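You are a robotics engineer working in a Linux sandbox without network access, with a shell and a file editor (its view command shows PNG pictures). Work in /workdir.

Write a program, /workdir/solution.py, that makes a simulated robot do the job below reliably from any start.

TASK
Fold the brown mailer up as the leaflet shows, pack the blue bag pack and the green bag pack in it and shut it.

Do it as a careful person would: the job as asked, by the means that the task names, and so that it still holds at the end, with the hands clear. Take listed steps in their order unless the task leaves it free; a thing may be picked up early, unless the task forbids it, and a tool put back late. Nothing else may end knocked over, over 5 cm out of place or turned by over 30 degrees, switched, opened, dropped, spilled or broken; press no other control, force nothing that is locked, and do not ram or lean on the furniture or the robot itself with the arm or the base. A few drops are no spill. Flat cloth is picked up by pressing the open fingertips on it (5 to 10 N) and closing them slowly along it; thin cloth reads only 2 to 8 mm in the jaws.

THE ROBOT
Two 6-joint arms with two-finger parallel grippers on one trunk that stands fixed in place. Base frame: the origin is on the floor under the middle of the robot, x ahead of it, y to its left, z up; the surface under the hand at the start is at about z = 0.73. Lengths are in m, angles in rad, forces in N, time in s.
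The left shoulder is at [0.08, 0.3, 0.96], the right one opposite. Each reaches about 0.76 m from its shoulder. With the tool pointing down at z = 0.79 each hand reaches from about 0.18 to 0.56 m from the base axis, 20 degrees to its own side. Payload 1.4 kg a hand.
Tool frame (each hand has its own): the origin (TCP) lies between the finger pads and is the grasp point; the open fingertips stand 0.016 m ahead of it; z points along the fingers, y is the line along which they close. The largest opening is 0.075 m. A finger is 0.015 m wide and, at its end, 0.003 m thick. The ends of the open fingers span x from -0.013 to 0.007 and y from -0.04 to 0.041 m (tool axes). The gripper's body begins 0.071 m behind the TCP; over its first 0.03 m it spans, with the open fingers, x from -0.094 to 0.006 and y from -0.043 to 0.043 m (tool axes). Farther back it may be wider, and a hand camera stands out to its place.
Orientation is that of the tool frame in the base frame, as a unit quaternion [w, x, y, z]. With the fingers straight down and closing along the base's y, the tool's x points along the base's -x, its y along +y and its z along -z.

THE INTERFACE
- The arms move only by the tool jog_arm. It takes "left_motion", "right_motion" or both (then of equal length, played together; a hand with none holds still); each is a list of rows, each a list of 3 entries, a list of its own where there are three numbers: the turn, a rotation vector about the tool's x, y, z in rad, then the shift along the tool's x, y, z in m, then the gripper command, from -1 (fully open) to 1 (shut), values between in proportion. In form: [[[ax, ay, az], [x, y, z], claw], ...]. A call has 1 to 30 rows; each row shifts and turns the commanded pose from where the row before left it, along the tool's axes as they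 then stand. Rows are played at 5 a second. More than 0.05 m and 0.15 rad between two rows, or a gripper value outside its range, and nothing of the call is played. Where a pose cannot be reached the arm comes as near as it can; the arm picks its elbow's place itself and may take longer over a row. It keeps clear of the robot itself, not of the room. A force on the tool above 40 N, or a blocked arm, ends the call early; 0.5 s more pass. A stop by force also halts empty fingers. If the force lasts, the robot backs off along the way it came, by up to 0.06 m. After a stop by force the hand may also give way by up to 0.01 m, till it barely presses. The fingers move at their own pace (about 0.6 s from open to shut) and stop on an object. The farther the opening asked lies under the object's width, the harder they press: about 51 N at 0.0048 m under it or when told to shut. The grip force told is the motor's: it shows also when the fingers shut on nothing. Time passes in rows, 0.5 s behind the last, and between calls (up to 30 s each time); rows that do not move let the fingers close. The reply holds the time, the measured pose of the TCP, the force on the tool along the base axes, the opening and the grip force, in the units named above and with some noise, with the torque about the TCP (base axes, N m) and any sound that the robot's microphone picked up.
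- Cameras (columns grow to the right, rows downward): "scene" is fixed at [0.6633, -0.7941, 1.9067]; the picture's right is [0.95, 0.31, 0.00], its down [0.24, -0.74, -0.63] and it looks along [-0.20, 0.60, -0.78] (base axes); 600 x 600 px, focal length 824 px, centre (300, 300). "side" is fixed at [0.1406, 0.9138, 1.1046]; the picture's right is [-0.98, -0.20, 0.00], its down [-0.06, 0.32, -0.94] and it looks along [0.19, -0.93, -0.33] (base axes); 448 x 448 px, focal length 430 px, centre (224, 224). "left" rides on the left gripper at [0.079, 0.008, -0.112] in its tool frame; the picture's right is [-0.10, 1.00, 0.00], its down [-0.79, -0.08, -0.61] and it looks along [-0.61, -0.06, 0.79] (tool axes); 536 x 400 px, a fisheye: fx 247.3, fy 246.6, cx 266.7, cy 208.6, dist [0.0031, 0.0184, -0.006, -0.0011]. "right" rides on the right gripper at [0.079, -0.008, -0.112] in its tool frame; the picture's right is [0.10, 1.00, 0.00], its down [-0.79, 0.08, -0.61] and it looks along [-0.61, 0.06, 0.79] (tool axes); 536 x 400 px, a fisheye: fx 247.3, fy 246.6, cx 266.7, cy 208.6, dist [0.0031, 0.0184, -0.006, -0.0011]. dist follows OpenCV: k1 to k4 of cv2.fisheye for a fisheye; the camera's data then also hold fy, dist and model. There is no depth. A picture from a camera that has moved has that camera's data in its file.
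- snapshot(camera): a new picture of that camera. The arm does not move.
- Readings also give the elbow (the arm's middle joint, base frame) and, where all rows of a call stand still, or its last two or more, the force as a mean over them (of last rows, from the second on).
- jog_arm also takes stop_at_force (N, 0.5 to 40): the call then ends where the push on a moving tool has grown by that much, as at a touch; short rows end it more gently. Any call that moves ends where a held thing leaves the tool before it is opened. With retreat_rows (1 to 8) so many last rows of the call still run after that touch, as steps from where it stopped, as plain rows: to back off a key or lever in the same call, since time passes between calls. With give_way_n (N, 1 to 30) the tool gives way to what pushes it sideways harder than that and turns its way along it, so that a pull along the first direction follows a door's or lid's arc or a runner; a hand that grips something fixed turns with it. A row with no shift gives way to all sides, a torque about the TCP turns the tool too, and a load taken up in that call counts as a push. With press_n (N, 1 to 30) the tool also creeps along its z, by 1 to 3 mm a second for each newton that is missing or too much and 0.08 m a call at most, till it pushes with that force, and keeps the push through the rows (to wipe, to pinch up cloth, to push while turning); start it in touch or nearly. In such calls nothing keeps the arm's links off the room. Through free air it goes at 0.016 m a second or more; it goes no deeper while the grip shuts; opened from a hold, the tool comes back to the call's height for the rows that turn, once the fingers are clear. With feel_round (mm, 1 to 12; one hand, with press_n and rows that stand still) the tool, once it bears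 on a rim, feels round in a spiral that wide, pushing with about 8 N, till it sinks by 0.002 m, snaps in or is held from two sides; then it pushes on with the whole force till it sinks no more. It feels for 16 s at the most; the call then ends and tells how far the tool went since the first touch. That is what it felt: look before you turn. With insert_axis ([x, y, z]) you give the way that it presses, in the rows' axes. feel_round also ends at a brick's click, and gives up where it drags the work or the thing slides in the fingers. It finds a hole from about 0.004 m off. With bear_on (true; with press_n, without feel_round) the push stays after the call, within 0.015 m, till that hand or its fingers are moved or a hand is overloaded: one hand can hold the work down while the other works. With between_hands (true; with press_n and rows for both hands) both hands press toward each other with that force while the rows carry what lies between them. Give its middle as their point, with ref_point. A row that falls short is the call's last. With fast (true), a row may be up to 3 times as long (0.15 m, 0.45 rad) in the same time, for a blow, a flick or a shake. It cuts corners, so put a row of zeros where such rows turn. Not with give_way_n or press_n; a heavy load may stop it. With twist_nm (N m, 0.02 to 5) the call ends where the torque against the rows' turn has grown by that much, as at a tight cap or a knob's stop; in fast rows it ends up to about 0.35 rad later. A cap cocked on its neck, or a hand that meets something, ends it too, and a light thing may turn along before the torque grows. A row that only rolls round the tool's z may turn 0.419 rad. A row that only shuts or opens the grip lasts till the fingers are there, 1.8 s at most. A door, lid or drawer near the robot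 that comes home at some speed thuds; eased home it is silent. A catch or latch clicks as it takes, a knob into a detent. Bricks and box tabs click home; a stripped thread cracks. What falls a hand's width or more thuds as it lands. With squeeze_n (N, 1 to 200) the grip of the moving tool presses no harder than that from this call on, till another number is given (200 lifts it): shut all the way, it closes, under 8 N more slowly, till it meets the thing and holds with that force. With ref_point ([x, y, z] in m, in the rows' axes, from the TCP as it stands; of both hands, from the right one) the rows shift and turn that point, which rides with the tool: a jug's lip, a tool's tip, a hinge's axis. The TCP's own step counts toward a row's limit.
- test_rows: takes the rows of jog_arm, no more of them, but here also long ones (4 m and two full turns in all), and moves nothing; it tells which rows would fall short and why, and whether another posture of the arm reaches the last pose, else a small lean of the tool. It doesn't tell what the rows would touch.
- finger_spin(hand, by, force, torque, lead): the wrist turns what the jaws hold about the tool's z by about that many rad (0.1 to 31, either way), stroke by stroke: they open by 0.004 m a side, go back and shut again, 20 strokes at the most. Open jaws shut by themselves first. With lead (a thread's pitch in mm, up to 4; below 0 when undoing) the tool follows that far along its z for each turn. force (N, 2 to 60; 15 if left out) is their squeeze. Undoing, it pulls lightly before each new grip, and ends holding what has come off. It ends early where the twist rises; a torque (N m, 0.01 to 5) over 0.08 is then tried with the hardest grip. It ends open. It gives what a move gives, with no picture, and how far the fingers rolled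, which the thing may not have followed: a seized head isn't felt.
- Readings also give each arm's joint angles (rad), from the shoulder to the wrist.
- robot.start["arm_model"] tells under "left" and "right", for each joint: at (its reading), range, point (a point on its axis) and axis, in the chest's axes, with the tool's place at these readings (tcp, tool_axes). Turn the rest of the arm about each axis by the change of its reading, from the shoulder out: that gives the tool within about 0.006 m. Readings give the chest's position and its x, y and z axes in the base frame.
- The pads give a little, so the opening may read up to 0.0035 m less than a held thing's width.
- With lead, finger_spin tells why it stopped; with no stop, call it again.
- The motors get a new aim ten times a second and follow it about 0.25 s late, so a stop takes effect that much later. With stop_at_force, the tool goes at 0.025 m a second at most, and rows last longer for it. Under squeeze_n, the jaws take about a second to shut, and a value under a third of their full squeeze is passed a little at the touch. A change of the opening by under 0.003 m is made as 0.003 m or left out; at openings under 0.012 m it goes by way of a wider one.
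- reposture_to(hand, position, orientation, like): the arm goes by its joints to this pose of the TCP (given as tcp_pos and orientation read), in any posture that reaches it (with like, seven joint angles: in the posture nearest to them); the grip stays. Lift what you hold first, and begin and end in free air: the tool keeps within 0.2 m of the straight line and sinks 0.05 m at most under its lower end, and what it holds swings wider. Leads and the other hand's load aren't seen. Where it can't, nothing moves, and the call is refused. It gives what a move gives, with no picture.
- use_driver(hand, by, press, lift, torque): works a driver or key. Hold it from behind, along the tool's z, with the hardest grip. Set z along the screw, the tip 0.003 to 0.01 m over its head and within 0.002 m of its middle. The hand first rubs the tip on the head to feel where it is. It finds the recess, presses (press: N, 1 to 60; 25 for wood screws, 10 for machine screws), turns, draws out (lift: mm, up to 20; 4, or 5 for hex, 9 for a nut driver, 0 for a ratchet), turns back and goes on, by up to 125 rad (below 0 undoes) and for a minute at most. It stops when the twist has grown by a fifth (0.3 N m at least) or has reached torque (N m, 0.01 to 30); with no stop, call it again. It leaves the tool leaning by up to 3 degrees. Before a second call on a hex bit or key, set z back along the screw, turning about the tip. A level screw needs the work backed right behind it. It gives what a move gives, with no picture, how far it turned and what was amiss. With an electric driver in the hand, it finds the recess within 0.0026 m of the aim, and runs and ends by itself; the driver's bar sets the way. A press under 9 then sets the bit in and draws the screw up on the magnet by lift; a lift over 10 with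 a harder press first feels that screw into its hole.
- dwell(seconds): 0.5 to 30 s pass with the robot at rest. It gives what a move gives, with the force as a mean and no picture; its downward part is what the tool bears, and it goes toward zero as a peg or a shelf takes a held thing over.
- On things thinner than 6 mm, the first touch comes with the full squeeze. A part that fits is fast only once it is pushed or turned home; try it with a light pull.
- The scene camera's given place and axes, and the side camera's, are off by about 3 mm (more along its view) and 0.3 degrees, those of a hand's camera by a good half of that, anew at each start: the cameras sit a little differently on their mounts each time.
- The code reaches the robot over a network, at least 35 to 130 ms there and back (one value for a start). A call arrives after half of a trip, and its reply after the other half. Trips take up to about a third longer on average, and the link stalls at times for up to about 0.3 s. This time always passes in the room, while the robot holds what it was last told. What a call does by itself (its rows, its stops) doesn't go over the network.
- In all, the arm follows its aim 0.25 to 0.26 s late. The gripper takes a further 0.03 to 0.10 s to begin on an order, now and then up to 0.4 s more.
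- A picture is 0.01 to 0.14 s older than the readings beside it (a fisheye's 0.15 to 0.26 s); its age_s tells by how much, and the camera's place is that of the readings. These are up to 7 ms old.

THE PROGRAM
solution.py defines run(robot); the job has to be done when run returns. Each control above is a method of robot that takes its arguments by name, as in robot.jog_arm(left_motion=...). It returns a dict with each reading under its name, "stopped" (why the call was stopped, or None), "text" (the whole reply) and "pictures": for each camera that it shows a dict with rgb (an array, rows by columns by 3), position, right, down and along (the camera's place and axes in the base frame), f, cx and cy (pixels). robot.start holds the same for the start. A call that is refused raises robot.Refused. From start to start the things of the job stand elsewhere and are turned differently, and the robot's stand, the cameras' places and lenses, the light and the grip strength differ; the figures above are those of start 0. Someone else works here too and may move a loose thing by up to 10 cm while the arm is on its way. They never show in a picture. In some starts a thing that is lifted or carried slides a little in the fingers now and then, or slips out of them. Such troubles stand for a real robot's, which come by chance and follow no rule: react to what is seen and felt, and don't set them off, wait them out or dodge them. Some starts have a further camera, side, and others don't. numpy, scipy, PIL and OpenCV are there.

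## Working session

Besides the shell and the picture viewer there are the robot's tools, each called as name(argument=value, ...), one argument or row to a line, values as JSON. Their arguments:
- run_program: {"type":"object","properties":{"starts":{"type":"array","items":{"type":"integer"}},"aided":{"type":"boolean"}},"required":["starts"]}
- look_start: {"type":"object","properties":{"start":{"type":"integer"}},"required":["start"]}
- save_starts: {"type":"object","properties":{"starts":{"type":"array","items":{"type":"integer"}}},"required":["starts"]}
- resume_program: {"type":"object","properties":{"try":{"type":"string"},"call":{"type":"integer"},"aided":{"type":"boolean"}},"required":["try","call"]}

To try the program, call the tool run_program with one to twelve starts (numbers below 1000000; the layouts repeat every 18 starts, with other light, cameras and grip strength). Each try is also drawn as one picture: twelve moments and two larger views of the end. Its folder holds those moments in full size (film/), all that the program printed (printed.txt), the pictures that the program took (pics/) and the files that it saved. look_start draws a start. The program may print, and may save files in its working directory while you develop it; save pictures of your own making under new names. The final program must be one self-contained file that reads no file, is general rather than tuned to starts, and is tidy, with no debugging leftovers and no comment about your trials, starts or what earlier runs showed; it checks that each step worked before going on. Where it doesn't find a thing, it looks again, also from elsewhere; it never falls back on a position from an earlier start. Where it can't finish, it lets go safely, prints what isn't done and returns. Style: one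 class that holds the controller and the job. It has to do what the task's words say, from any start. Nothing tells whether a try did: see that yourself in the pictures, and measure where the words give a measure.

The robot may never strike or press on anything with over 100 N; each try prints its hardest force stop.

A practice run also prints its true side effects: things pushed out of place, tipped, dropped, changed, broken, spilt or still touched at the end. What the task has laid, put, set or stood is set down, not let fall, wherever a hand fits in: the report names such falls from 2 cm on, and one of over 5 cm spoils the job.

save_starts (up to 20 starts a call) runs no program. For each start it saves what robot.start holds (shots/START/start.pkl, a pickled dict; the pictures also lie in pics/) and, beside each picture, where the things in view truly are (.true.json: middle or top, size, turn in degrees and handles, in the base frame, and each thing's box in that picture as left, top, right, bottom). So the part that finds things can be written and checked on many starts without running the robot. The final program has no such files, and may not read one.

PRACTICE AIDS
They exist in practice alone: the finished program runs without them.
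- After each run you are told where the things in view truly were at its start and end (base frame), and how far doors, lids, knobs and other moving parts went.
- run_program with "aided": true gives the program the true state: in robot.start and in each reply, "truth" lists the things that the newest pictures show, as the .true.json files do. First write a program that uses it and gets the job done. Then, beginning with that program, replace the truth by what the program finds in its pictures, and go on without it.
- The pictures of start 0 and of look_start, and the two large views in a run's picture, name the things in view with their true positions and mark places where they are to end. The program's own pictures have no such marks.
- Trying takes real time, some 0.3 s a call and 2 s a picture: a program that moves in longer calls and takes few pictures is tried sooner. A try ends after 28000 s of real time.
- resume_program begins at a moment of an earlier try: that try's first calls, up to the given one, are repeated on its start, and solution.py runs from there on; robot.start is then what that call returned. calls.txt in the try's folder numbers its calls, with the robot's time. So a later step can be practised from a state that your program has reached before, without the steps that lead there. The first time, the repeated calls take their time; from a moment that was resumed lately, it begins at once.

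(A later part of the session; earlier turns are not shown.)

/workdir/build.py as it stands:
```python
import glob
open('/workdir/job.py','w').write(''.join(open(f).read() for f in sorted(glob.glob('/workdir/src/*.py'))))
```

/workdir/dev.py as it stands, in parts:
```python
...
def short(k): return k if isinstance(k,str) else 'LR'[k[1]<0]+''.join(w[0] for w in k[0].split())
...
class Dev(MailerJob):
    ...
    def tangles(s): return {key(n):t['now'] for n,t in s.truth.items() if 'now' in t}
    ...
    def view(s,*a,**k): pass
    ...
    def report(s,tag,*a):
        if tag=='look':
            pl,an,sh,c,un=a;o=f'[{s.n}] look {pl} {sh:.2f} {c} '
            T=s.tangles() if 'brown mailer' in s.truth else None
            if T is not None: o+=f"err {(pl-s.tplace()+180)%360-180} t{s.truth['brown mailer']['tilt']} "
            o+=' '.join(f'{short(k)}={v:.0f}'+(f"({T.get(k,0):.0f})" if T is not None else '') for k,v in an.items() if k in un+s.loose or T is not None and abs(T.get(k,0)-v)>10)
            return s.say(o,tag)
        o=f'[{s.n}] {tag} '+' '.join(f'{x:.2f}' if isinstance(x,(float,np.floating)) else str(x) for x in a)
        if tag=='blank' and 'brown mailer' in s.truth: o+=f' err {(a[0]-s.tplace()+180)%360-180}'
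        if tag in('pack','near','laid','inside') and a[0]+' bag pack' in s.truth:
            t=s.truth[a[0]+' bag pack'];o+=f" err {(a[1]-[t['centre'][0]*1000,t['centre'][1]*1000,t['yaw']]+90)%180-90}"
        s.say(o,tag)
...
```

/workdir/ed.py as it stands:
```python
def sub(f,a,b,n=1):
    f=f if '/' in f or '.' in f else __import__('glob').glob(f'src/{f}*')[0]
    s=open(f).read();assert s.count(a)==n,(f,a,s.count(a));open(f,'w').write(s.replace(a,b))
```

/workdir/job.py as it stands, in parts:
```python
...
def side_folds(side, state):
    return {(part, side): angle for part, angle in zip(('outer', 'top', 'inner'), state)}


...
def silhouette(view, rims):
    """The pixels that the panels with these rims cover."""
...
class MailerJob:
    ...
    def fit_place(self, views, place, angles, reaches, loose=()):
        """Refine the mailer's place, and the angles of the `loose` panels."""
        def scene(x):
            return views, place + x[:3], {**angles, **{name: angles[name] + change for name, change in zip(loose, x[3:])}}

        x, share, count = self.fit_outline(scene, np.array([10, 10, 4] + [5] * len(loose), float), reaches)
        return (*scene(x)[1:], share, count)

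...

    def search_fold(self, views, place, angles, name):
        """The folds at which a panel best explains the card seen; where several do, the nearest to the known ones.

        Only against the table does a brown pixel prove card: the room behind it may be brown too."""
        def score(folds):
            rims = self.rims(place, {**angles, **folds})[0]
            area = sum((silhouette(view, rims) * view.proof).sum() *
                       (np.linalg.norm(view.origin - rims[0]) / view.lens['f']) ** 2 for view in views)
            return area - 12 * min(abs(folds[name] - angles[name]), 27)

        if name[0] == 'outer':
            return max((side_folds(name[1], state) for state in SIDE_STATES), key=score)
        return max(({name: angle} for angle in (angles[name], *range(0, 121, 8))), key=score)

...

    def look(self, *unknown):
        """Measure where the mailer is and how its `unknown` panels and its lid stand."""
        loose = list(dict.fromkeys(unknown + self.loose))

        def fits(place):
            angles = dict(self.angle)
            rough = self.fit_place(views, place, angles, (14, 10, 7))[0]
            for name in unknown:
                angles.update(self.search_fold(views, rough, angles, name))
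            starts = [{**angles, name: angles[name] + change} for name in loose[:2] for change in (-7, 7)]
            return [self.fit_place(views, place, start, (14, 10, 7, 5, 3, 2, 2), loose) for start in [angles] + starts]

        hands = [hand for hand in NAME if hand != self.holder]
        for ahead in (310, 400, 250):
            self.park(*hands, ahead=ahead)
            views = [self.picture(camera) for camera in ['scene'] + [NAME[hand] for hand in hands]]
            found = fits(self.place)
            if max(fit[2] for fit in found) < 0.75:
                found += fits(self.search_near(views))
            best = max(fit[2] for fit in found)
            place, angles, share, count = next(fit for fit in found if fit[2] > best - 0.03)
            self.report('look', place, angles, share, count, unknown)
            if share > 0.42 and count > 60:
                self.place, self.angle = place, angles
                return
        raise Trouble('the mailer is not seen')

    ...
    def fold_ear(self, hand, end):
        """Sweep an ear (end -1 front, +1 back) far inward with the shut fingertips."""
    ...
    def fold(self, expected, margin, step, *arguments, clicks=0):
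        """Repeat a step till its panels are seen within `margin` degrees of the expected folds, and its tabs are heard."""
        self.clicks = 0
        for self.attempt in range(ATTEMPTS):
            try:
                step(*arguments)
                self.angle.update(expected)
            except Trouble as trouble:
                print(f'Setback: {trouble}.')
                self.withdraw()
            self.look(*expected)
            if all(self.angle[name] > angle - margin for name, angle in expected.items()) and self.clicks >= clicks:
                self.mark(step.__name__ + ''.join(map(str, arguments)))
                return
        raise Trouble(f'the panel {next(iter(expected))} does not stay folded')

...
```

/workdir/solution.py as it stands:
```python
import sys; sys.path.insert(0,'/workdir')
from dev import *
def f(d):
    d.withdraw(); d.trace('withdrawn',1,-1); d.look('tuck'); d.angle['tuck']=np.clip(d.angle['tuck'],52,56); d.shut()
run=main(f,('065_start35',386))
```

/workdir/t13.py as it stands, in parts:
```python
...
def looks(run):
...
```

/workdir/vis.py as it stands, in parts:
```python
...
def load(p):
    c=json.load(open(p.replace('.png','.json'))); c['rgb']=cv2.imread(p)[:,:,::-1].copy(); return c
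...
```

```bash
cd /workdir; cat > t17.py <<'EOF'
"""cache silhouette scores for all looks with unknown panels"""
from t13 import *
def names(m):
    h=lambda s:int(s)
    if m=='start_front_wall': return ['front']
    if m.endswith('back_wall'): return ['back']
    r=re.match(r'fold_ear(-?1)(-?1)',m)
    if r: return [('front ear' if r[2]=='-1' else 'back ear',h(r[1]))]
    r=re.match(r'(roll_side|fold_wing)(-?1)',m)
    if r: return [('outer' if r[1][0]=='r' else 'wing',h(r[2]))]
    return {'crease_tuck':['tuck'],'crease_lid':['lid','tuck'],'tuck_lid':['lid','tuck'],'press_lid':['lid','tuck',('wing',1),('wing',-1)]}.get(m,[])
out=[]
for run in sys.argv[2:]:
    d,L=looks(run);txt=open(glob.glob(f'runs/{run}*/full.txt')[0]).read()
    marks=[(int(m[2]),m[1]) for m in re.finditer(r'MARK (\S+) (\d+)',txt)]
    for n,es,l in L:
        nxt=[m for m in marks if m[0]>=n]
        if not nxt: continue
        un=names(nxt[0][1])
        if not un or not all(short(k)+'=' in l for k in un): continue
        T=tangles(es[-1]);views=[view(d,x) for x in es];A=dict(d.angle);pl=d.fit_place(views,d.place,A,(14,10,7))[0]
        for k in un:
            H=[side_folds(k[1],s) for s in SIDE_STATES] if k[0]=='outer' else [{k:a} for a in (A[k],*range(0,121,8))]
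            S=[]
            for f in H:
                rims=d.rims(pl,{**A,**f})[0];S.append([[(silhouette(v,rims)*m).sum()*(np.linalg.norm(v.origin-rims[0])/v.lens['f'])**2 for m in(v.card,v.proof)] for v in views])
            out.append(dict(run=run,n=n,step=nxt[0][1],k=k,known=A[k],true=T.get(k,0),H=np.array([f[k] for f in H]),S=np.array(S)))
    pickle.dump(out,open(sys.argv[1],'wb'))
EOF
(timeout 570 python t17.py sc1.pkl $(ls runs | grep -E '^06[45]') &  timeout 570 python t17.py sc2.pkl $(ls runs | grep -E '^061|^056') ; wait) 2>&1 | tail -3; ls -la sc?.pkl
```

```text
-rw-r--r-- 1 agent agent 198611 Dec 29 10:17 sc1.pkl
-rw-r--r-- 1 agent agent 183897 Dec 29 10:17 sc2.pkl
```

```bash
cd /workdir; cat > t18.py <<'EOF'
import pickle,numpy as np,re,collections
D=pickle.load(open('sc1.pkl','rb'))+pickle.load(open('sc2.pkl','rb'))
def pick(x,w,cap,slope=12):
    S=x['S'].sum(1);s=S[:,0]*(1-w)+S[:,1]*w-slope*np.minimum(np.abs(x['H']-x['known']),cap);return x['H'][s.argmax()]
G=collections.defaultdict(list)
for x in D: G[re.sub(r'[-\d]','',x['step'])+':'+(x['k'] if isinstance(x['k'],str) else x['k'][0])].append(x)
rules=[(0,27,12),(0,999,12),(1,27,12),(1,999,12),(.5,27,12),(.5,999,12),(.75,999,12),(.75,999,25)]
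print(rules)
for g,X in G.items():
    print(f'{g:28s}{len(X):4d}',*[f"{sum(abs(pick(x,*r)-x['true'])>17 for x in X):3d}" for r in rules],' | ',[(x['run'][1:3]+x['run'][9:],x['n'],round(x['known']),round(x['true']),int(pick(x,.75,999))) for x in X if abs(pick(x,.75,999)-x['true'])>17][:5])
EOF
python t18.py
```

```text
[(0, 27, 12), (0, 999, 12), (1, 27, 12), (1, 999, 12), (0.5, 27, 12), (0.5, 999, 12), (0.75, 999, 12), (0.75, 999, 25)]
start_front_wall:front        36   0   0   0   0   0   0   0   0  |  []
start_back_wall:back          30   0   0   0   0   0   0   0   0  |  []
stand_back_wall:back          60   0   0   0   0   0   0   0   0  |  []
fold_ear:front ear            63   0   0   0   0   0   0   0   0  |  []
fold_ear:back ear             66   0   1   0   1   0   1   1   9  |  [('6432', 190, 88, -8, 88)]
roll_side:outer               51   0   0   0   0   0   0   0   0  |  []
fold_wing:wing                51   1   1   1   1   1   1   1   5  |  [('6431', 402, 103, 22, 103)]
crease_tuck:tuck              22   2   2   2   1   1   1   1   1  |  [('6535', 402, -4, 55, 120)]
tuck_lid:lid                  20   0   0   0   0   0   0   0   0  |  []
tuck_lid:tuck                 20   5   5   5   5   5   5   5   4  |  [('5616', 474, 100, 68, 0), ('6118', 408, 100, 68, 0), ('6119', 391, 100, 67, 0), ('6119', 412, 100, 104, 24), ('6121', 428, 100, 67, 0)]
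crease_lid:lid                 4   0   0   0   0   0   0   0   0  |  []
crease_lid:tuck                4   0   0   0   0   0   0   0   0  |  []
press_lid:lid                  4   0   0   0   0   0   0   0   0  |  []
press_lid:tuck                 4   0   0   0   0   0   0   0   0  |  []
press_lid:wing                 8   0   0   0   0   0   0   0   0  |  []
```

```bash
cd /workdir; cat >> t18.py <<'EOF'
print()
EXP={'start_front_wall:front':48,'start_back_wall:back':40,'stand_back_wall:back':82,'fold_ear:front ear':88,'fold_ear:back ear':88,'roll_side:outer':90,'fold_wing:wing':103,'crease_tuck:tuck':54,'crease_lid:lid':38,'crease_lid:tuck':58,'tuck_lid:lid':88,'tuck_lid:tuck':92,'press_lid:lid':91,'press_lid:tuck':89,'press_lid:wing':98}
for g,X in G.items():
    bad=[];mar=[]
    for x in X:
        s=x['S'].sum(1)[:,1]-12*np.minimum(np.abs(x['H']-x['known']),27);ok=x['H']<=EXP[g]+3;ok[0]=True;s[~ok]=-1e9
        near=np.abs(x['H']-x['true'])<=17
        m=(s[near].max(initial=-1e9)-s[~near].max(initial=-1e9));mar.append(int(m))
        if m<0: bad.append((x['run'][1:3]+x['run'][9:],x['n'],round(x['known']),round(x['true']),int(x['H'][s.argmax()])))
    print(f'{g:28s}',sorted(mar)[:8],bad)
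EOF
python t18.py | tail -15
```

```text
start_front_wall:front       [2861, 2985, 2991, 3019, 3151, 3839, 3898, 5140] []
start_back_wall:back         [19416, 20848, 21679, 23068, 24074, 25824, 26498, 26834] []
stand_back_wall:back         [9071, 9685, 10003, 10205, 10205, 10260, 10408, 11572] []
fold_ear:front ear           [96, 163, 192, 192, 192, 192, 192, 192] []
fold_ear:back ear            [96, 166, 178, 178, 184, 186, 188, 189] []
roll_side:outer              [868, 873, 881, 915, 930, 932, 961, 963] []
fold_wing:wing               [-148, 153, 268, 276, 276, 276, 276, 276] [('6431', 402, 103, 22, 103)]
crease_tuck:tuck             [1154, 1973, 2334, 2544, 2560, 2573, 2680, 2722] []
tuck_lid:lid                 [4758, 4949, 5237, 6040, 6219, 6247, 6496, 6582] []
tuck_lid:tuck                [-8696, -4820, -4812, -4206, -597, 56, 70, 205] [('5616', 474, 100, 68, 0), ('6118', 408, 100, 68, 0), ('6119', 391, 100, 67, 0), ('6119', 412, 100, 104, 24), ('6121', 428, 100, 67, 0)]
crease_lid:lid               [12928, 14718, 15173, 19110] []
crease_lid:tuck              [3877, 4636, 4739, 6198] []
press_lid:lid                [7042, 7290, 7630, 9908] []
press_lid:tuck               [1083, 1087, 1113, 1118] []
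press_lid:wing               [216, 216, 216, 216, 216, 216, 216, 216] []
```

```bash
cd /workdir; python - <<'EOF'
from ed import sub
sub('2',"def search_fold(self, views, place, angles, name):","def search_fold(self, views, place, angles, name, most):")
sub('2',"*range(0, 121, 8))), key=score)","*range(0, most + 4, 8))), key=score)")
sub('2','''    def look(self, *unknown):
        """Measure where the mailer is and how its `unknown` panels and its lid stand."""
        loose = list(dict.fromkeys(unknown + self.loose))
''','''    def look(self, unknown=()):
        """Measure where the mailer is and how its loose panels stand.

        `unknown` names further panels, each with the fold up to which it may have come."""
        loose = list(dict.fromkeys([*unknown, *self.loose]))
''')
sub('2',"angles.update(self.search_fold(views, rough, angles, name))","angles.update(self.search_fold(views, rough, angles, name, unknown[name]))")
sub('9',"self.look(*expected)","self.look(expected)")
sub('dev.py',"if k in un+s.loose or","if k in tuple(un)+s.loose or")
EOF
grep -n "look(" src/*.py; python build.py; cp whole.py solution.py; cat solution.py
```

```text
src/2_sight.py:197:    def look(self, unknown=()):
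src/5_walls.py:120:        self.look()
src/5_walls.py:132:            self.look()
src/6_sides.py:18:                self.look()
src/6_sides.py:42:            self.look()
src/6_sides.py:51:            self.look()
src/6_sides.py:83:        self.look()
src/7_lid.py:42:                self.look()
src/9_tail.py:15:                    self.look()
src/9_tail.py:27:            self.look(expected)
import sys; sys.path.insert(0,'/workdir')
from dev import *
def f(d):
    d.QUIET=True
    d.work()
run=main(f)
```

run_program(
  starts=[36,37,38,39,40,41,42,43,44,45,46,47],
  aided=true,
)

```text
start 36: the program ran to its end; ended at 1244 s after 430 calls; force stops 0; side effects: none; picture: runs/067_start36/film.png
truly, at the start (base frame, m): brown mailer middle [0.349, 0.043, 0.731], turned 68.0 degrees; blue bag pack middle [0.283, 0.397, 0.738], turned 19.0 degrees; brown mailer inside top [0.345, 0.044, 0.733], turned 68.0 degrees; green bag pack middle [0.537, -0.073, 0.738], turned 99.0 degrees; brown mailer right lid wing middle [0.233, 0.2, 0.731], turned to 0.0 degrees (shut 90.0, open 0.0); brown mailer right back ear middle [0.314, 0.179, 0.731], turned to 0.0 degrees (shut 90.0, open 0.0); brown mailer right inner wall middle [0.418, 0.218, 0.731], turned to 0.0 degrees (shut 90.0, open 0.0); brown mailer right wall top middle [0.406, 0.188, 0.731], turned to 0.0 degrees (shut 90.0, open 0.0); brown mailer right outer wall middle [0.394, 0.157, 0.731], turned to -0.0 degrees (shut 90.0, open 0.0); brown mailer lid middle [0.195, 0.104, 0.731], turned to -0.0 degrees (shut 90.0, open 0.0); brown mailer back wall middle [0.271, 0.074, 0.731], turned to -0.0 degrees (shut 90.0, open 0.0); brown mailer tuck flap middle [0.122, 0.132, 0.731], turned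 to -0.0 degrees (shut 90.0, open 0.0); brown mailer right front ear middle [0.467, 0.119, 0.731], turned to -0.0 degrees (shut 90.0, open 0.0); brown mailer left inner wall middle [0.28, -0.132, 0.731], turned to 0.0 degrees (shut 90.0, open 0.0); brown mailer front wall middle [0.426, 0.012, 0.731], turned to 0.0 degrees (shut 90.0, open 0.0); brown mailer left lid wing middle [0.157, 0.008, 0.731], turned to 0.0 degrees (shut 90.0, open 0.0)
truly, at the end (base frame, m): brown mailer middle [0.451, -0.074, 0.731], turned 11.0 degrees; blue bag pack middle [0.452, -0.074, 0.741], turned 11.0 degrees; brown mailer inside top [0.451, -0.07, 0.733], turned 11.0 degrees; green bag pack middle [0.456, -0.074, 0.758], turned -168.0 degrees; brown mailer left front ear middle [0.369, -0.121, 0.76], turned to 89.5 degrees (shut 90.0, open 0.0); brown mailer left wall top middle [0.363, -0.091, 0.791], turned to 80.7 degrees (shut 90.0, open 0.0); brown mailer left outer wall middle [0.36, -0.092, 0.761], turned to 89.6 degrees (shut 90.0, open 0.0); brown mailer front wall middle [0.462, -0.127, 0.761], turned to 89.4 degrees (shut 90.0, open 0.0); brown mailer left inner wall middle [0.367, -0.09, 0.763], turned to 98.5 degrees (shut 90.0, open 0.0); brown mailer left lid wing middle [0.376, -0.088, 0.767], turned to 103.2 degrees (shut 90.0, open 0.0); brown mailer left back ear middle [0.357, -0.062, 0.759], turned to 89.5 degrees (shut 90.0, open 0.0); brown mailer lid middle [0.451, -0.074, 0.788], turned to 91.5 degrees (shut 90.0, open 0.0); brown mailer right front ear middle [0.546, -0.087, 0.76], turned to 89.5 degrees (shut 90.0, open 0.0); brown mailer back wall middle [0.441, -0.022, 0.761], turned to 91.0 degrees (shut 90.0, open 0.0); brown mailer right wall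 top middle [0.54, -0.057, 0.791], turned to 81.0 degrees (shut 90.0, open 0.0); brown mailer right lid wing middle [0.527, -0.059, 0.767], turned to 103.3 degrees (shut 90.0, open 0.0)
truly, parts that move: brown mailer right lid wing turns from 90 (shut) to 0 (open) degrees: 0 at the start, 0 to 172 on the way, 103.3 at the end; brown mailer right back ear turns from 90 (shut) to 0 (open) degrees: 0 at the start, -14.8 to 149.9 on the way, 89.5 at the end; brown mailer right inner wall turns from 90 (shut) to 0 (open) degrees: 0 at the start, -0.1 to 111.7 on the way, 98.2 at the end; brown mailer right wall top turns from 90 (shut) to 0 (open) degrees: 0 at the start, 0 to 95.9 on the way, 81 at the end; brown mailer right outer wall turns from 90 (shut) to 0 (open) degrees: -0 at the start, -0 to 90.4 on the way, 89.6 at the end; brown mailer lid turns from 90 (shut) to 0 (open) degrees: -0 at the start, -1.1 to 91.5 on the way, 91.5 at the end; brown mailer back wall turns from 90 (shut) to 0 (open) degrees: -0 at the start, -0 to 148.6 on the way, 91 at the end; brown mailer tuck flap turns from 90 (shut) to 0 (open) degrees: -0 at the start, -0.5 to 115.7 on the way, 88.1 at the end
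The mailer is folded, packed and shut.

start 37: the program ran to its end; ended at 1192 s after 423 calls; force stops 0; side effects: none; picture: runs/067_start37/film.png
truly, at the start (base frame, m): brown mailer middle [0.295, -0.028, 0.731], turned -123.0 degrees; blue bag pack middle [0.411, 0.255, 0.738], turned 143.0 degrees; brown mailer inside top [0.299, -0.03, 0.733], turned -123.0 degrees; green bag pack middle [0.487, -0.384, 0.738], turned 65.0 degrees; brown mailer right inner wall middle [0.192, -0.185, 0.731], turned to 0.0 degrees (shut 90.0, open 0.0); brown mailer left front ear middle [0.289, 0.112, 0.731], turned to -0.0 degrees (shut 90.0, open 0.0); brown mailer right lid wing middle [0.378, -0.205, 0.731], turned to 0.0 degrees (shut 90.0, open 0.0); brown mailer left inner wall middle [0.398, 0.13, 0.731], turned to 0.0 degrees (shut 90.0, open 0.0); brown mailer right back ear middle [0.302, -0.168, 0.731], turned to 0.0 degrees (shut 90.0, open 0.0); brown mailer right wall top middle [0.21, -0.158, 0.731], turned to 0.0 degrees (shut 90.0, open 0.0); brown mailer left wall top middle [0.381, 0.103, 0.731], turned to 0.0 degrees (shut 90.0, open 0.0); brown mailer left outer wall middle [0.363, 0.075, 0.731], turned to -0.0 degrees (shut 90.0, open 0.0); brown mailer right outer wall middle [0.228, -0.131, 0.731], turned to -0.0 degrees (shut 90.0, open 0.0)
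truly, at the end (base frame, m): brown mailer middle [0.455, -0.067, 0.731], turned 16.0 degrees; blue bag pack middle [0.45, -0.066, 0.741], turned -166.0 degrees; brown mailer inside top [0.454, -0.063, 0.733], turned 16.0 degrees; green bag pack middle [0.457, -0.065, 0.758], turned -165.0 degrees; brown mailer left front ear middle [0.377, -0.121, 0.76], turned to 89.5 degrees (shut 90.0, open 0.0); brown mailer left wall top middle [0.369, -0.091, 0.791], turned to 81.1 degrees (shut 90.0, open 0.0); brown mailer left outer wall middle [0.365, -0.092, 0.761], turned to 89.6 degrees (shut 90.0, open 0.0); brown mailer left inner wall middle [0.372, -0.09, 0.763], turned to 98.1 degrees (shut 90.0, open 0.0); brown mailer left lid wing middle [0.381, -0.087, 0.767], turned to 103.2 degrees (shut 90.0, open 0.0); brown mailer front wall middle [0.47, -0.119, 0.761], turned to 89.4 degrees (shut 90.0, open 0.0); brown mailer tuck flap middle [0.469, -0.116, 0.76], turned to 88.1 degrees (shut 90.0, open 0.0); brown mailer left back ear middle [0.361, -0.063, 0.759], turned to 89.5 degrees (shut 90.0, open 0.0); brown mailer lid middle [0.455, -0.066, 0.788], turned to 91.5 degrees (shut 90.0, open 0.0); brown mailer back wall middle [0.441, -0.016, 0.761], turned to 91.1 degrees (shut 90.0, open 0.0); brown mailer right lid wing middle [0.529, -0.045, 0.767], turned to 103.2 degrees (shut 90.0, open 0.0); brown mailer right wall top middle [0.542, -0.042, 0.791], turned to 80.7 degrees (shut 90.0, open 0.0)
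truly, parts that move: brown mailer right inner wall turns from 90 (shut) to 0 (open) degrees: 0 at the start, 0 to 108.9 on the way, 98.5 at the end; brown mailer left front ear turns from 90 (shut) to 0 (open) degrees: -0 at the start, -22.5 to 139.9 on the way, 89.5 at the end; brown mailer right lid wing turns from 90 (shut) to 0 (open) degrees: 0 at the start, -7.8 to 172 on the way, 103.2 at the end; brown mailer left inner wall turns from 90 (shut) to 0 (open) degrees: 0 at the start, -0.1 to 109.1 on the way, 98.1 at the end; brown mailer right back ear turns from 90 (shut) to 0 (open) degrees: 0 at the start, -25.9 to 150.2 on the way, 89.5 at the end; brown mailer right wall top turns from 90 (shut) to 0 (open) degrees: 0 at the start, 0 to 96.5 on the way, 80.7 at the end; brown mailer left wall top turns from 90 (shut) to 0 (open) degrees: 0 at the start, 0 to 96.5 on the way, 81.1 at the end; brown mailer left outer wall turns from 90 (shut) to 0 (open) degrees: -0 at the start, -0 to 90.5 on the way, 89.6 at the end
The mailer is folded, packed and shut.

start 38: the program ran to its end; ended at 1325 s after 558 calls; force stops 0; side effects: none; picture: runs/067_start38/film.png
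truly, at the start (base frame, m): brown mailer middle [0.435, -0.049, 0.731], turned -158.0 degrees; blue bag pack middle [0.552, 0.258, 0.738], turned -71.0 degrees; brown mailer inside top [0.437, -0.052, 0.733], turned -158.0 degrees; green bag pack middle [0.317, -0.287, 0.738], turned -96.0 degrees; brown mailer right inner wall middle [0.261, -0.119, 0.731], turned to 0.0 degrees (shut 90.0, open 0.0); brown mailer right wall top middle [0.291, -0.107, 0.731], turned to 0.0 degrees (shut 90.0, open 0.0); brown mailer right back ear middle [0.361, -0.167, 0.731], turned to 0.0 degrees (shut 90.0, open 0.0); brown mailer right outer wall middle [0.321, -0.095, 0.731], turned to -0.0 degrees (shut 90.0, open 0.0); brown mailer right lid wing middle [0.402, -0.241, 0.731], turned to 0.0 degrees (shut 90.0, open 0.0); brown mailer right front ear middle [0.299, -0.015, 0.731], turned to -0.0 degrees (shut 90.0, open 0.0); brown mailer back wall middle [0.467, -0.126, 0.731], turned to -0.0 degrees (shut 90.0, open 0.0); brown mailer lid middle [0.498, -0.202, 0.731], turned to -0.0 degrees (shut 90.0, open 0.0); brown mailer front wall middle [0.404, 0.029, 0.731], turned to 0.0 degrees (shut 90.0, open 0.0); brown mailer tuck flap middle [0.527, -0.274, 0.731], turned to -0.0 degrees (shut 90.0, open 0.0); brown mailer left back ear middle [0.571, -0.082, 0.731], turned to 0.0 degrees (shut 90.0, open 0.0); brown mailer left lid wing middle [0.594, -0.163, 0.731], turned to 0.0 degrees (shut 90.0, open 0.0)
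truly, at the end (base frame, m): brown mailer middle [0.413, -0.012, 0.731], turned -88.0 degrees; blue bag pack middle [0.404, 0.453, 0.738], turned 2.0 degrees; brown mailer inside top [0.417, -0.012, 0.733], turned -88.0 degrees; green bag pack middle [0.403, -0.476, 0.738], turned 180.0 degrees; brown mailer left inner wall middle [0.408, 0.176, 0.732], turned to 0.3 degrees (shut 90.0, open 0.0); brown mailer right wall top middle [0.417, -0.141, 0.781], turned to 41.3 degrees (shut 90.0, open 0.0); brown mailer left wall top middle [0.409, 0.144, 0.732], turned to 0.4 degrees (shut 90.0, open 0.0); brown mailer right inner wall middle [0.416, -0.113, 0.792], turned to 72.6 degrees (shut 90.0, open 0.0); brown mailer right outer wall middle [0.417, -0.123, 0.755], turned to 51.8 degrees (shut 90.0, open 0.0); brown mailer left lid wing middle [0.481, 0.094, 0.842], turned to 1.1 degrees (shut 90.0, open 0.0); brown mailer left outer wall middle [0.41, 0.111, 0.732], turned to 0.0 degrees (shut 90.0, open 0.0); brown mailer right front ear middle [0.384, -0.103, 0.761], turned to 89.5 degrees (shut 90.0, open 0.0); brown mailer left front ear middle [0.378, 0.08, 0.761], turned to 84.0 degrees (shut 90.0, open 0.0); brown mailer right lid wing middle [0.488, -0.113, 0.842], turned to 0.5 degrees (shut 90.0, open 0.0); brown mailer left back ear middle [0.446, 0.08, 0.763], turned to 87.8 degrees (shut 90.0, open 0.0); brown mailer right back ear middle [0.451, -0.102, 0.763], turned to 85.8 degrees (shut 90.0, open 0.0)
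truly, parts that move: brown mailer right inner wall turns from 90 (shut) to 0 (open) degrees: 0 at the start, 0 to 121.8 on the way, 72.6 at the end; brown mailer right wall top turns from 90 (shut) to 0 (open) degrees: 0 at the start, 0 to 73.2 on the way, 41.3 at the end; brown mailer right back ear turns from 90 (shut) to 0 (open) degrees: 0 at the start, -23.9 to 147.5 on the way, 85.8 at the end; brown mailer right outer wall turns from 90 (shut) to 0 (open) degrees: -0 at the start, -0 to 90.5 on the way, 51.8 at the end; brown mailer right lid wing turns from 90 (shut) to 0 (open) degrees: 0 at the start, -8.9 to 1.9 on the way, 0.5 at the end; brown mailer right front ear turns from 90 (shut) to 0 (open) degrees: -0 at the start, -15.2 to 153.9 on the way, 89.5 at the end; brown mailer back wall turns from 90 (shut) to 0 (open) degrees: -0 at the start, -0.2 to 148 on the way, 81.1 at the end; brown mailer lid turns from 90 (shut) to 0 (open) degrees: -0 at the start, -1.7 to 0.4 on the way, -0.1 at the end
Setback: the tabs do not click.
Setback: the tabs do not click.
Setback: the tabs do not click.
Setback: the tabs do not click.
Setback: the tabs do not click.
Stopped, because the panel ('outer', -1) does not stay folded. Not done: roll the side walls over; put the packs in; fold the wings and the tuck flap; shut the lid.

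start 39: the program ran to its end; ended at 1212 s after 513 calls; force stops 0; side effects: none; picture: runs/067_start39/film.png
truly, at the start (base frame, m): brown mailer middle [0.485, -0.023, 0.731], turned -90.0 degrees; blue bag pack middle [0.484, 0.349, 0.738], turned 135.0 degrees; brown mailer inside top [0.489, -0.023, 0.733], turned -90.0 degrees; green bag pack middle [0.613, -0.371, 0.738], turned -159.0 degrees; brown mailer left front ear middle [0.404, 0.091, 0.731], turned to -0.0 degrees (shut 90.0, open 0.0); brown mailer front wall middle [0.402, -0.023, 0.731], turned to 0.0 degrees (shut 90.0, open 0.0); brown mailer left outer wall middle [0.486, 0.1, 0.731], turned to -0.0 degrees (shut 90.0, open 0.0); brown mailer left wall top middle [0.486, 0.133, 0.731], turned to 0.0 degrees (shut 90.0, open 0.0); brown mailer left inner wall middle [0.486, 0.165, 0.731], turned to 0.0 degrees (shut 90.0, open 0.0); brown mailer left back ear middle [0.568, 0.09, 0.731], turned to 0.0 degrees (shut 90.0, open 0.0); brown mailer right front ear middle [0.403, -0.137, 0.731], turned to -0.0 degrees (shut 90.0, open 0.0); brown mailer back wall middle [0.569, -0.023, 0.731], turned to -0.0 degrees (shut 90.0, open 0.0); brown mailer right outer wall middle [0.485, -0.146, 0.731], turned to -0.0 degrees (shut 90.0, open 0.0); brown mailer right wall top middle [0.485, -0.179, 0.731], turned to 0.0 degrees (shut 90.0, open 0.0); brown mailer left lid wing middle [0.652, 0.08, 0.731], turned to 0.0 degrees (shut 90.0, open 0.0); brown mailer right inner wall middle [0.485, -0.211, 0.731], turned to 0.0 degrees (shut 90.0, open 0.0)
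truly, at the end (base frame, m): brown mailer middle [0.419, -0.01, 0.731], turned -87.0 degrees; blue bag pack middle [0.414, -0.009, 0.741], turned 92.0 degrees; brown mailer inside top [0.423, -0.01, 0.733], turned -87.0 degrees; green bag pack middle [0.415, -0.012, 0.758], turned -87.0 degrees; brown mailer right lid wing middle [0.469, -0.112, 0.843], turned to 6.6 degrees (shut 90.0, open 0.0); brown mailer right wall top middle [0.423, -0.1, 0.791], turned to 81.3 degrees (shut 90.0, open 0.0); brown mailer right front ear middle [0.392, -0.102, 0.76], turned to 89.5 degrees (shut 90.0, open 0.0); brown mailer left wall top middle [0.415, 0.08, 0.791], turned to 81.2 degrees (shut 90.0, open 0.0); brown mailer right outer wall middle [0.423, -0.104, 0.761], turned to 89.6 degrees (shut 90.0, open 0.0); brown mailer left lid wing middle [0.442, 0.069, 0.841], turned to 101.2 degrees (shut 90.0, open 0.0); brown mailer left front ear middle [0.384, 0.078, 0.76], turned to 89.5 degrees (shut 90.0, open 0.0); brown mailer right inner wall middle [0.423, -0.097, 0.763], turned to 97.9 degrees (shut 90.0, open 0.0); brown mailer left outer wall middle [0.415, 0.083, 0.761], turned to 89.6 degrees (shut 90.0, open 0.0); brown mailer left inner wall middle [0.415, 0.076, 0.763], turned to 98.0 degrees (shut 90.0, open 0.0); brown mailer right back ear middle [0.453, -0.099, 0.759], turned to 89.5 degrees (shut 90.0, open 0.0); brown mailer left back ear middle [0.445, 0.081, 0.759], turned to 89.5 degrees (shut 90.0, open 0.0)
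truly, parts that move: brown mailer left front ear turns from 90 (shut) to 0 (open) degrees: -0 at the start, -20.3 to 147.5 on the way, 89.5 at the end; brown mailer front wall turns from 90 (shut) to 0 (open) degrees: 0 at the start, 0 to 145.3 on the way, 90 at the end; brown mailer left outer wall turns from 90 (shut) to 0 (open) degrees: -0 at the start, -0 to 90.4 on the way, 89.6 at the end; brown mailer left wall top turns from 90 (shut) to 0 (open) degrees: 0 at the start, 0 to 96.3 on the way, 81.2 at the end; brown mailer left inner wall turns from 90 (shut) to 0 (open) degrees: 0 at the start, 0 to 111.8 on the way, 98 at the end; brown mailer left back ear turns from 90 (shut) to 0 (open) degrees: 0 at the start, -13.6 to 150 on the way, 89.5 at the end; brown mailer right front ear turns from 90 (shut) to 0 (open) degrees: -0 at the start, -20.3 to 145.3 on the way, 89.5 at the end; brown mailer back wall turns from 90 (shut) to 0 (open) degrees: -0 at the start, -0.2 to 148.2 on the way, 90.5 at the end
Setback: the wing and the lid are not in the jaws.
Setback: the wing and the lid are not in the jaws.
Setback: the wing and the lid are not in the jaws.
Setback: the wing and the lid are not in the jaws.
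Setback: the wing and the lid are not in the jaws.
Stopped, because the panel ('wing', -1) does not stay folded. Not done: fold the wings and the tuck flap; shut the lid.

start 40: the program ran to its end; ended at 1268 s after 528 calls; force stops 0; side effects: none; picture: runs/067_start40/film.png
truly, at the start (base frame, m): brown mailer middle [0.333, -0.014, 0.731], turned -70.0 degrees; blue bag pack middle [0.328, 0.343, 0.738], turned 163.0 degrees; brown mailer inside top [0.337, -0.013, 0.733], turned -70.0 degrees; green bag pack middle [0.518, -0.204, 0.738], turned 70.0 degrees; brown mailer left back ear middle [0.37, 0.121, 0.731], turned to 0.0 degrees (shut 90.0, open 0.0); brown mailer left lid wing middle [0.453, 0.141, 0.731], turned to 0.0 degrees (shut 90.0, open 0.0); brown mailer left wall top middle [0.279, 0.132, 0.731], turned to 0.0 degrees (shut 90.0, open 0.0); brown mailer left outer wall middle [0.29, 0.101, 0.731], turned to -0.0 degrees (shut 90.0, open 0.0); brown mailer left inner wall middle [0.268, 0.162, 0.731], turned to 0.0 degrees (shut 90.0, open 0.0); brown mailer back wall middle [0.411, 0.015, 0.731], turned to -0.0 degrees (shut 90.0, open 0.0); brown mailer lid middle [0.488, 0.044, 0.731], turned to -0.0 degrees (shut 90.0, open 0.0); brown mailer left front ear middle [0.216, 0.064, 0.731], turned to -0.0 degrees (shut 90.0, open 0.0); brown mailer tuck flap middle [0.561, 0.071, 0.731], turned to -0.0 degrees (shut 90.0, open 0.0); brown mailer front wall middle [0.255, -0.043, 0.731], turned to 0.0 degrees (shut 90.0, open 0.0); brown mailer right back ear middle [0.449, -0.092, 0.731], turned to 0.0 degrees (shut 90.0, open 0.0); brown mailer right lid wing middle [0.525, -0.053, 0.731], turned to 0.0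 degrees (shut 90.0, open 0.0)
truly, at the end (base frame, m): brown mailer middle [0.432, -0.006, 0.731], turned -95.0 degrees; blue bag pack middle [0.426, -0.005, 0.741], turned 85.0 degrees; brown mailer inside top [0.436, -0.006, 0.733], turned -95.0 degrees; green bag pack middle [0.427, -0.009, 0.758], turned 85.0 degrees; brown mailer right lid wing middle [0.467, -0.113, 0.843], turned to -0.1 degrees (shut 90.0, open 0.0); brown mailer left lid wing middle [0.481, 0.093, 0.842], turned to 10.8 degrees (shut 90.0, open 0.0); brown mailer right wall top middle [0.424, -0.096, 0.791], turned to 80.8 degrees (shut 90.0, open 0.0); brown mailer left wall top middle [0.44, 0.084, 0.791], turned to 85.7 degrees (shut 90.0, open 0.0); brown mailer left front ear middle [0.41, 0.086, 0.759], turned to 89.5 degrees (shut 90.0, open 0.0); brown mailer right front ear middle [0.395, -0.093, 0.759], turned to 89.5 degrees (shut 90.0, open 0.0); brown mailer right outer wall middle [0.424, -0.099, 0.761], turned to 89.6 degrees (shut 90.0, open 0.0); brown mailer left outer wall middle [0.44, 0.087, 0.761], turned to 89.5 degrees (shut 90.0, open 0.0); brown mailer right inner wall middle [0.425, -0.092, 0.763], turned to 98.4 degrees (shut 90.0, open 0.0); brown mailer left inner wall middle [0.44, 0.08, 0.762], turned to 93.5 degrees (shut 90.0, open 0.0); brown mailer right back ear middle [0.454, -0.098, 0.759], turned to 89.5 degrees (shut 90.0, open 0.0); brown mailer left back ear middle [0.47, 0.081, 0.759], turned to 89.5 degrees (shut 90.0, open 0.0)
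truly, parts that move: brown mailer left back ear turns from 90 (shut) to 0 (open) degrees: 0 at the start, -24.7 to 155.3 on the way, 89.5 at the end; brown mailer left lid wing turns from 90 (shut) to 0 (open) degrees: 0 at the start, -4.9 to 22.7 on the way, 10.8 at the end; brown mailer left wall top turns from 90 (shut) to 0 (open) degrees: 0 at the start, 0 to 97.3 on the way, 85.7 at the end; brown mailer left outer wall turns from 90 (shut) to 0 (open) degrees: -0 at the start, -0 to 90.5 on the way, 89.5 at the end; brown mailer left inner wall turns from 90 (shut) to 0 (open) degrees: 0 at the start, 0 to 111.1 on the way, 93.5 at the end; brown mailer back wall turns from 90 (shut) to 0 (open) degrees: -0 at the start, -0 to 148.1 on the way, 90.3 at the end; brown mailer lid turns from 90 (shut) to 0 (open) degrees: -0 at the start, -1.2 to 22.4 on the way, 10 at the end; brown mailer left front ear turns from 90 (shut) to 0 (open) degrees: -0 at the start, -18.7 to 144.6 on the way, 89.5 at the end
Setback: the front wall is not in the jaws.
Setback: the wing and the lid are not in the jaws.
Setback: the wing and the lid are not in the jaws.
Setback: the wing and the lid are not in the jaws.
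Setback: the wing and the lid are not in the jaws.
Setback: the wing and the lid are not in the jaws.
Stopped, because the panel ('wing', 1) does not stay folded. Not done: fold the wings and the tuck flap; shut the lid.

start 41: the program ran to its end; ended at 1288 s after 546 calls; force stops 1, the hardest at 40 N; side effects: none; picture: runs/067_start41/film.png
truly, at the start (base frame, m): brown mailer middle [0.353, 0.128, 0.731], turned 142.0 degrees; blue bag pack middle [0.431, 0.421, 0.738], turned 2.0 degrees; brown mailer inside top [0.35, 0.125, 0.733], turned 142.0 degrees; green bag pack middle [0.402, -0.294, 0.738], turned 122.0 degrees; brown mailer right front ear middle [0.315, 0.263, 0.731], turned to -0.0 degrees (shut 90.0, open 0.0); brown mailer front wall middle [0.404, 0.193, 0.731], turned to 0.0 degrees (shut 90.0, open 0.0); brown mailer right outer wall middle [0.256, 0.204, 0.731], turned to -0.0 degrees (shut 90.0, open 0.0); brown mailer right wall top middle [0.231, 0.225, 0.731], turned to -0.0 degrees (shut 90.0, open 0.0); brown mailer right inner wall middle [0.205, 0.245, 0.731], turned to -0.0 degrees (shut 90.0, open 0.0); brown mailer left front ear middle [0.493, 0.122, 0.731], turned to -0.0 degrees (shut 90.0, open 0.0); brown mailer right back ear middle [0.213, 0.134, 0.731], turned to 0.0 degrees (shut 90.0, open 0.0); brown mailer back wall middle [0.301, 0.063, 0.731], turned to -0.0 degrees (shut 90.0, open 0.0); brown mailer left outer wall middle [0.449, 0.052, 0.731], turned to -0.0 degrees (shut 90.0, open 0.0); brown mailer left wall top middle [0.475, 0.031, 0.731], turned to 0.0 degrees (shut 90.0, open 0.0); brown mailer left back ear middle [0.391, -0.007, 0.731], turned to 0.0 degrees (shut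 90.0, open 0.0); brown mailer right lid wing middle [0.169, 0.062, 0.731], turned to -0.0 degrees (shut 90.0, open 0.0)
truly, at the end (base frame, m): brown mailer middle [0.441, -0.004, 0.731], turned -89.0 degrees; blue bag pack middle [0.431, 0.421, 0.738], turned 2.0 degrees; brown mailer inside top [0.445, -0.004, 0.733], turned -89.0 degrees; green bag pack middle [0.411, -0.467, 0.738], turned 179.0 degrees; brown mailer left inner wall middle [0.438, 0.184, 0.732], turned to 0.1 degrees (shut 90.0, open 0.0); brown mailer right wall top middle [0.443, -0.134, 0.781], turned to 40.9 degrees (shut 90.0, open 0.0); brown mailer left wall top middle [0.439, 0.151, 0.732], turned to 0.2 degrees (shut 90.0, open 0.0); brown mailer right inner wall middle [0.443, -0.106, 0.793], turned to 71.3 degrees (shut 90.0, open 0.0); brown mailer right outer wall middle [0.443, -0.116, 0.755], turned to 51.8 degrees (shut 90.0, open 0.0); brown mailer right front ear middle [0.41, -0.095, 0.761], turned to 89.2 degrees (shut 90.0, open 0.0); brown mailer left front ear middle [0.407, 0.088, 0.761], turned to 83.5 degrees (shut 90.0, open 0.0); brown mailer left outer wall middle [0.439, 0.119, 0.732], turned to 0.4 degrees (shut 90.0, open 0.0); brown mailer right lid wing middle [0.513, -0.107, 0.842], turned to 0.8 degrees (shut 90.0, open 0.0); brown mailer left lid wing middle [0.51, 0.1, 0.842], turned to 0.8 degrees (shut 90.0, open 0.0); brown mailer right back ear middle [0.477, -0.096, 0.763], turned to 85.9 degrees (shut 90.0, open 0.0); brown mailer left back ear middle [0.474, 0.086, 0.763], turned to 90.1 degrees (shut 90.0, open 0.0)
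truly, parts that move: brown mailer right front ear turns from 90 (shut) to 0 (open) degrees: -0 at the start, -17.5 to 149.2 on the way, 89.2 at the end; brown mailer front wall turns from 90 (shut) to 0 (open) degrees: 0 at the start, 0 to 144.2 on the way, 86 at the end; brown mailer right outer wall turns from 90 (shut) to 0 (open) degrees: -0 at the start, -0 to 90.4 on the way, 51.8 at the end; brown mailer right wall top turns from 90 (shut) to 0 (open) degrees: -0 at the start, -0 to 77.4 on the way, 40.9 at the end; brown mailer right inner wall turns from 90 (shut) to 0 (open) degrees: -0 at the start, -0 to 120.7 on the way, 71.3 at the end; brown mailer left front ear turns from 90 (shut) to 0 (open) degrees: -0 at the start, -17.5 to 140.7 on the way, 83.5 at the end; brown mailer right back ear turns from 90 (shut) to 0 (open) degrees: 0 at the start, -25.7 to 151.3 on the way, 85.9 at the end; brown mailer back wall turns from 90 (shut) to 0 (open) degrees: -0 at the start, -0 to 148.4 on the way, 81.6 at the end
Setback: the edge of the front wall is not pinched.
Setback: the tabs do not click.
Setback: the tabs do not click.
Setback: the tabs do not click.
Setback: the tabs do not click.
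Setback: the tabs do not click.
Stopped, because the panel ('outer', -1) does not stay folded. Not done: roll the side walls over; put the packs in; fold the wings and the tuck flap; shut the lid.

start 42: the program ran to its end; ended at 1212 s after 430 calls; force stops 0; side effects: none; picture: runs/067_start42/film.png
truly, at the start (base frame, m): brown mailer middle [0.421, -0.064, 0.731], turned -150.0 degrees; blue bag pack middle [0.547, 0.271, 0.738], turned -121.0 degrees; brown mailer inside top [0.423, -0.068, 0.733], turned -150.0 degrees; green bag pack middle [0.423, -0.384, 0.738], turned -179.0 degrees; brown mailer right back ear middle [0.364, -0.192, 0.731], turned to 0.0 degrees (shut 90.0, open 0.0); brown mailer right wall top middle [0.286, -0.142, 0.731], turned to 0.0 degrees (shut 90.0, open 0.0); brown mailer right outer wall middle [0.315, -0.126, 0.731], turned to -0.0 degrees (shut 90.0, open 0.0); brown mailer right inner wall middle [0.258, -0.159, 0.731], turned to 0.0 degrees (shut 90.0, open 0.0); brown mailer right lid wing middle [0.415, -0.26, 0.731], turned to 0.0 degrees (shut 90.0, open 0.0); brown mailer front wall middle [0.379, 0.008, 0.731], turned to 0.0 degrees (shut 90.0, open 0.0); brown mailer back wall middle [0.463, -0.137, 0.731], turned to -0.0 degrees (shut 90.0, open 0.0); brown mailer right front ear middle [0.282, -0.05, 0.731], turned to -0.0 degrees (shut 90.0, open 0.0); brown mailer left front ear middle [0.478, 0.064, 0.731], turned to -0.0 degrees (shut 90.0, open 0.0); brown mailer lid middle [0.504, -0.207, 0.731], turned to -0.0 degrees (shut 90.0, open 0.0); brown mailer tuck flap middle [0.544, -0.275, 0.731], turned to -0.0 degrees (shut 90.0, open 0.0); brown mailer left outer wall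 middle [0.528, -0.002, 0.731], turned to -0.0 degrees (shut 90.0, open 0.0)
truly, at the end (base frame, m): brown mailer middle [0.447, -0.078, 0.731], turned 15.0 degrees; blue bag pack middle [0.446, -0.083, 0.741], turned -163.0 degrees; brown mailer inside top [0.445, -0.074, 0.733], turned 15.0 degrees; green bag pack middle [0.451, -0.078, 0.758], turned 17.0 degrees; brown mailer left front ear middle [0.368, -0.131, 0.76], turned to 89.5 degrees (shut 90.0, open 0.0); brown mailer left wall top middle [0.36, -0.102, 0.791], turned to 81.4 degrees (shut 90.0, open 0.0); brown mailer left outer wall middle [0.356, -0.103, 0.761], turned to 89.6 degrees (shut 90.0, open 0.0); brown mailer left inner wall middle [0.363, -0.101, 0.763], turned to 97.9 degrees (shut 90.0, open 0.0); brown mailer left lid wing middle [0.372, -0.097, 0.767], turned to 103.2 degrees (shut 90.0, open 0.0); brown mailer front wall middle [0.461, -0.13, 0.761], turned to 89.4 degrees (shut 90.0, open 0.0); brown mailer tuck flap middle [0.46, -0.127, 0.76], turned to 88.1 degrees (shut 90.0, open 0.0); brown mailer left back ear middle [0.352, -0.073, 0.759], turned to 89.5 degrees (shut 90.0, open 0.0); brown mailer lid middle [0.446, -0.077, 0.788], turned to 91.5 degrees (shut 90.0, open 0.0); brown mailer right front ear middle [0.542, -0.083, 0.76], turned to 89.5 degrees (shut 90.0, open 0.0); brown mailer back wall middle [0.432, -0.026, 0.761], turned to 91.0 degrees (shut 90.0, open 0.0); brown mailer right lid wing middle [0.521, -0.056, 0.767], turned to 103.3 degrees (shut 90.0, open 0.0)
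truly, parts that move: brown mailer right back ear turns from 90 (shut) to 0 (open) degrees: 0 at the start, -26.5 to 142.6 on the way, 89.5 at the end; brown mailer right wall top turns from 90 (shut) to 0 (open) degrees: 0 at the start, 0 to 94.4 on the way, 80.9 at the end; brown mailer right outer wall turns from 90 (shut) to 0 (open) degrees: -0 at the start, -0 to 90.4 on the way, 89.6 at the end; brown mailer right inner wall turns from 90 (shut) to 0 (open) degrees: 0 at the start, 0 to 112.2 on the way, 98.3 at the end; brown mailer right lid wing turns from 90 (shut) to 0 (open) degrees: 0 at the start, -4.2 to 172 on the way, 103.3 at the end; brown mailer front wall turns from 90 (shut) to 0 (open) degrees: 0 at the start, 0 to 144.8 on the way, 89.4 at the end; brown mailer back wall turns from 90 (shut) to 0 (open) degrees: -0 at the start, -0 to 148.6 on the way, 91 at the end; brown mailer right front ear turns from 90 (shut) to 0 (open) degrees: -0 at the start, -18.9 to 147.8 on the way, 89.5 at the end
Setback: the edge of the front wall is not pinched.
The mailer is folded, packed and shut.

start 43: the program ran to its end; ended at 1220 s after 416 calls; force stops 0; side effects: none; picture: runs/067_start43/film.png
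truly, at the start (base frame, m): brown mailer middle [0.428, -0.045, 0.731], turned -76.0 degrees; blue bag pack middle [0.487, 0.255, 0.738], turned 167.0 degrees; brown mailer inside top [0.431, -0.044, 0.733], turned -76.0 degrees; green bag pack middle [0.616, -0.266, 0.738], turned 96.0 degrees; brown mailer left inner wall middle [0.383, 0.138, 0.731], turned to 0.0 degrees (shut 90.0, open 0.0); brown mailer right front ear middle [0.375, -0.175, 0.731], turned to -0.0 degrees (shut 90.0, open 0.0); brown mailer right inner wall middle [0.472, -0.228, 0.731], turned to 0.0 degrees (shut 90.0, open 0.0)
truly, at the end (base frame, m): brown mailer middle [0.455, -0.067, 0.731], turned 15.0 degrees; blue bag pack middle [0.454, -0.069, 0.741], turned -165.0 degrees; brown mailer inside top [0.454, -0.063, 0.733], turned 15.0 degrees; green bag pack middle [0.459, -0.067, 0.758], turned -166.0 degrees; brown mailer left front ear middle [0.376, -0.119, 0.76], turned to 89.5 degrees (shut 90.0, open 0.0); brown mailer left wall top middle [0.368, -0.09, 0.791], turned to 81.1 degrees (shut 90.0, open 0.0); brown mailer left outer wall middle [0.365, -0.091, 0.761], turned to 89.6 degrees (shut 90.0, open 0.0); brown mailer left inner wall middle [0.372, -0.089, 0.763], turned to 98.1 degrees (shut 90.0, open 0.0); brown mailer left lid wing middle [0.381, -0.086, 0.767], turned to 103.2 degrees (shut 90.0, open 0.0); brown mailer front wall middle [0.469, -0.119, 0.761], turned to 89.4 degrees (shut 90.0, open 0.0); brown mailer tuck flap middle [0.468, -0.116, 0.76], turned to 88.1 degrees (shut 90.0, open 0.0); brown mailer left back ear middle [0.361, -0.061, 0.759], turned to 89.5 degrees (shut 90.0, open 0.0); brown mailer lid middle [0.455, -0.066, 0.788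], turned to 91.5 degrees (shut 90.0, open 0.0); brown mailer back wall middle [0.442, -0.015, 0.761], turned to 91.0 degrees (shut 90.0, open 0.0); brown mailer right front ear middle [0.55, -0.073, 0.76], turned to 89.5 degrees (shut 90.0, open 0.0); brown mailer right lid wing middle [0.53, -0.046, 0.767], turned to 103.3 degrees (shut 90.0, open 0.0)
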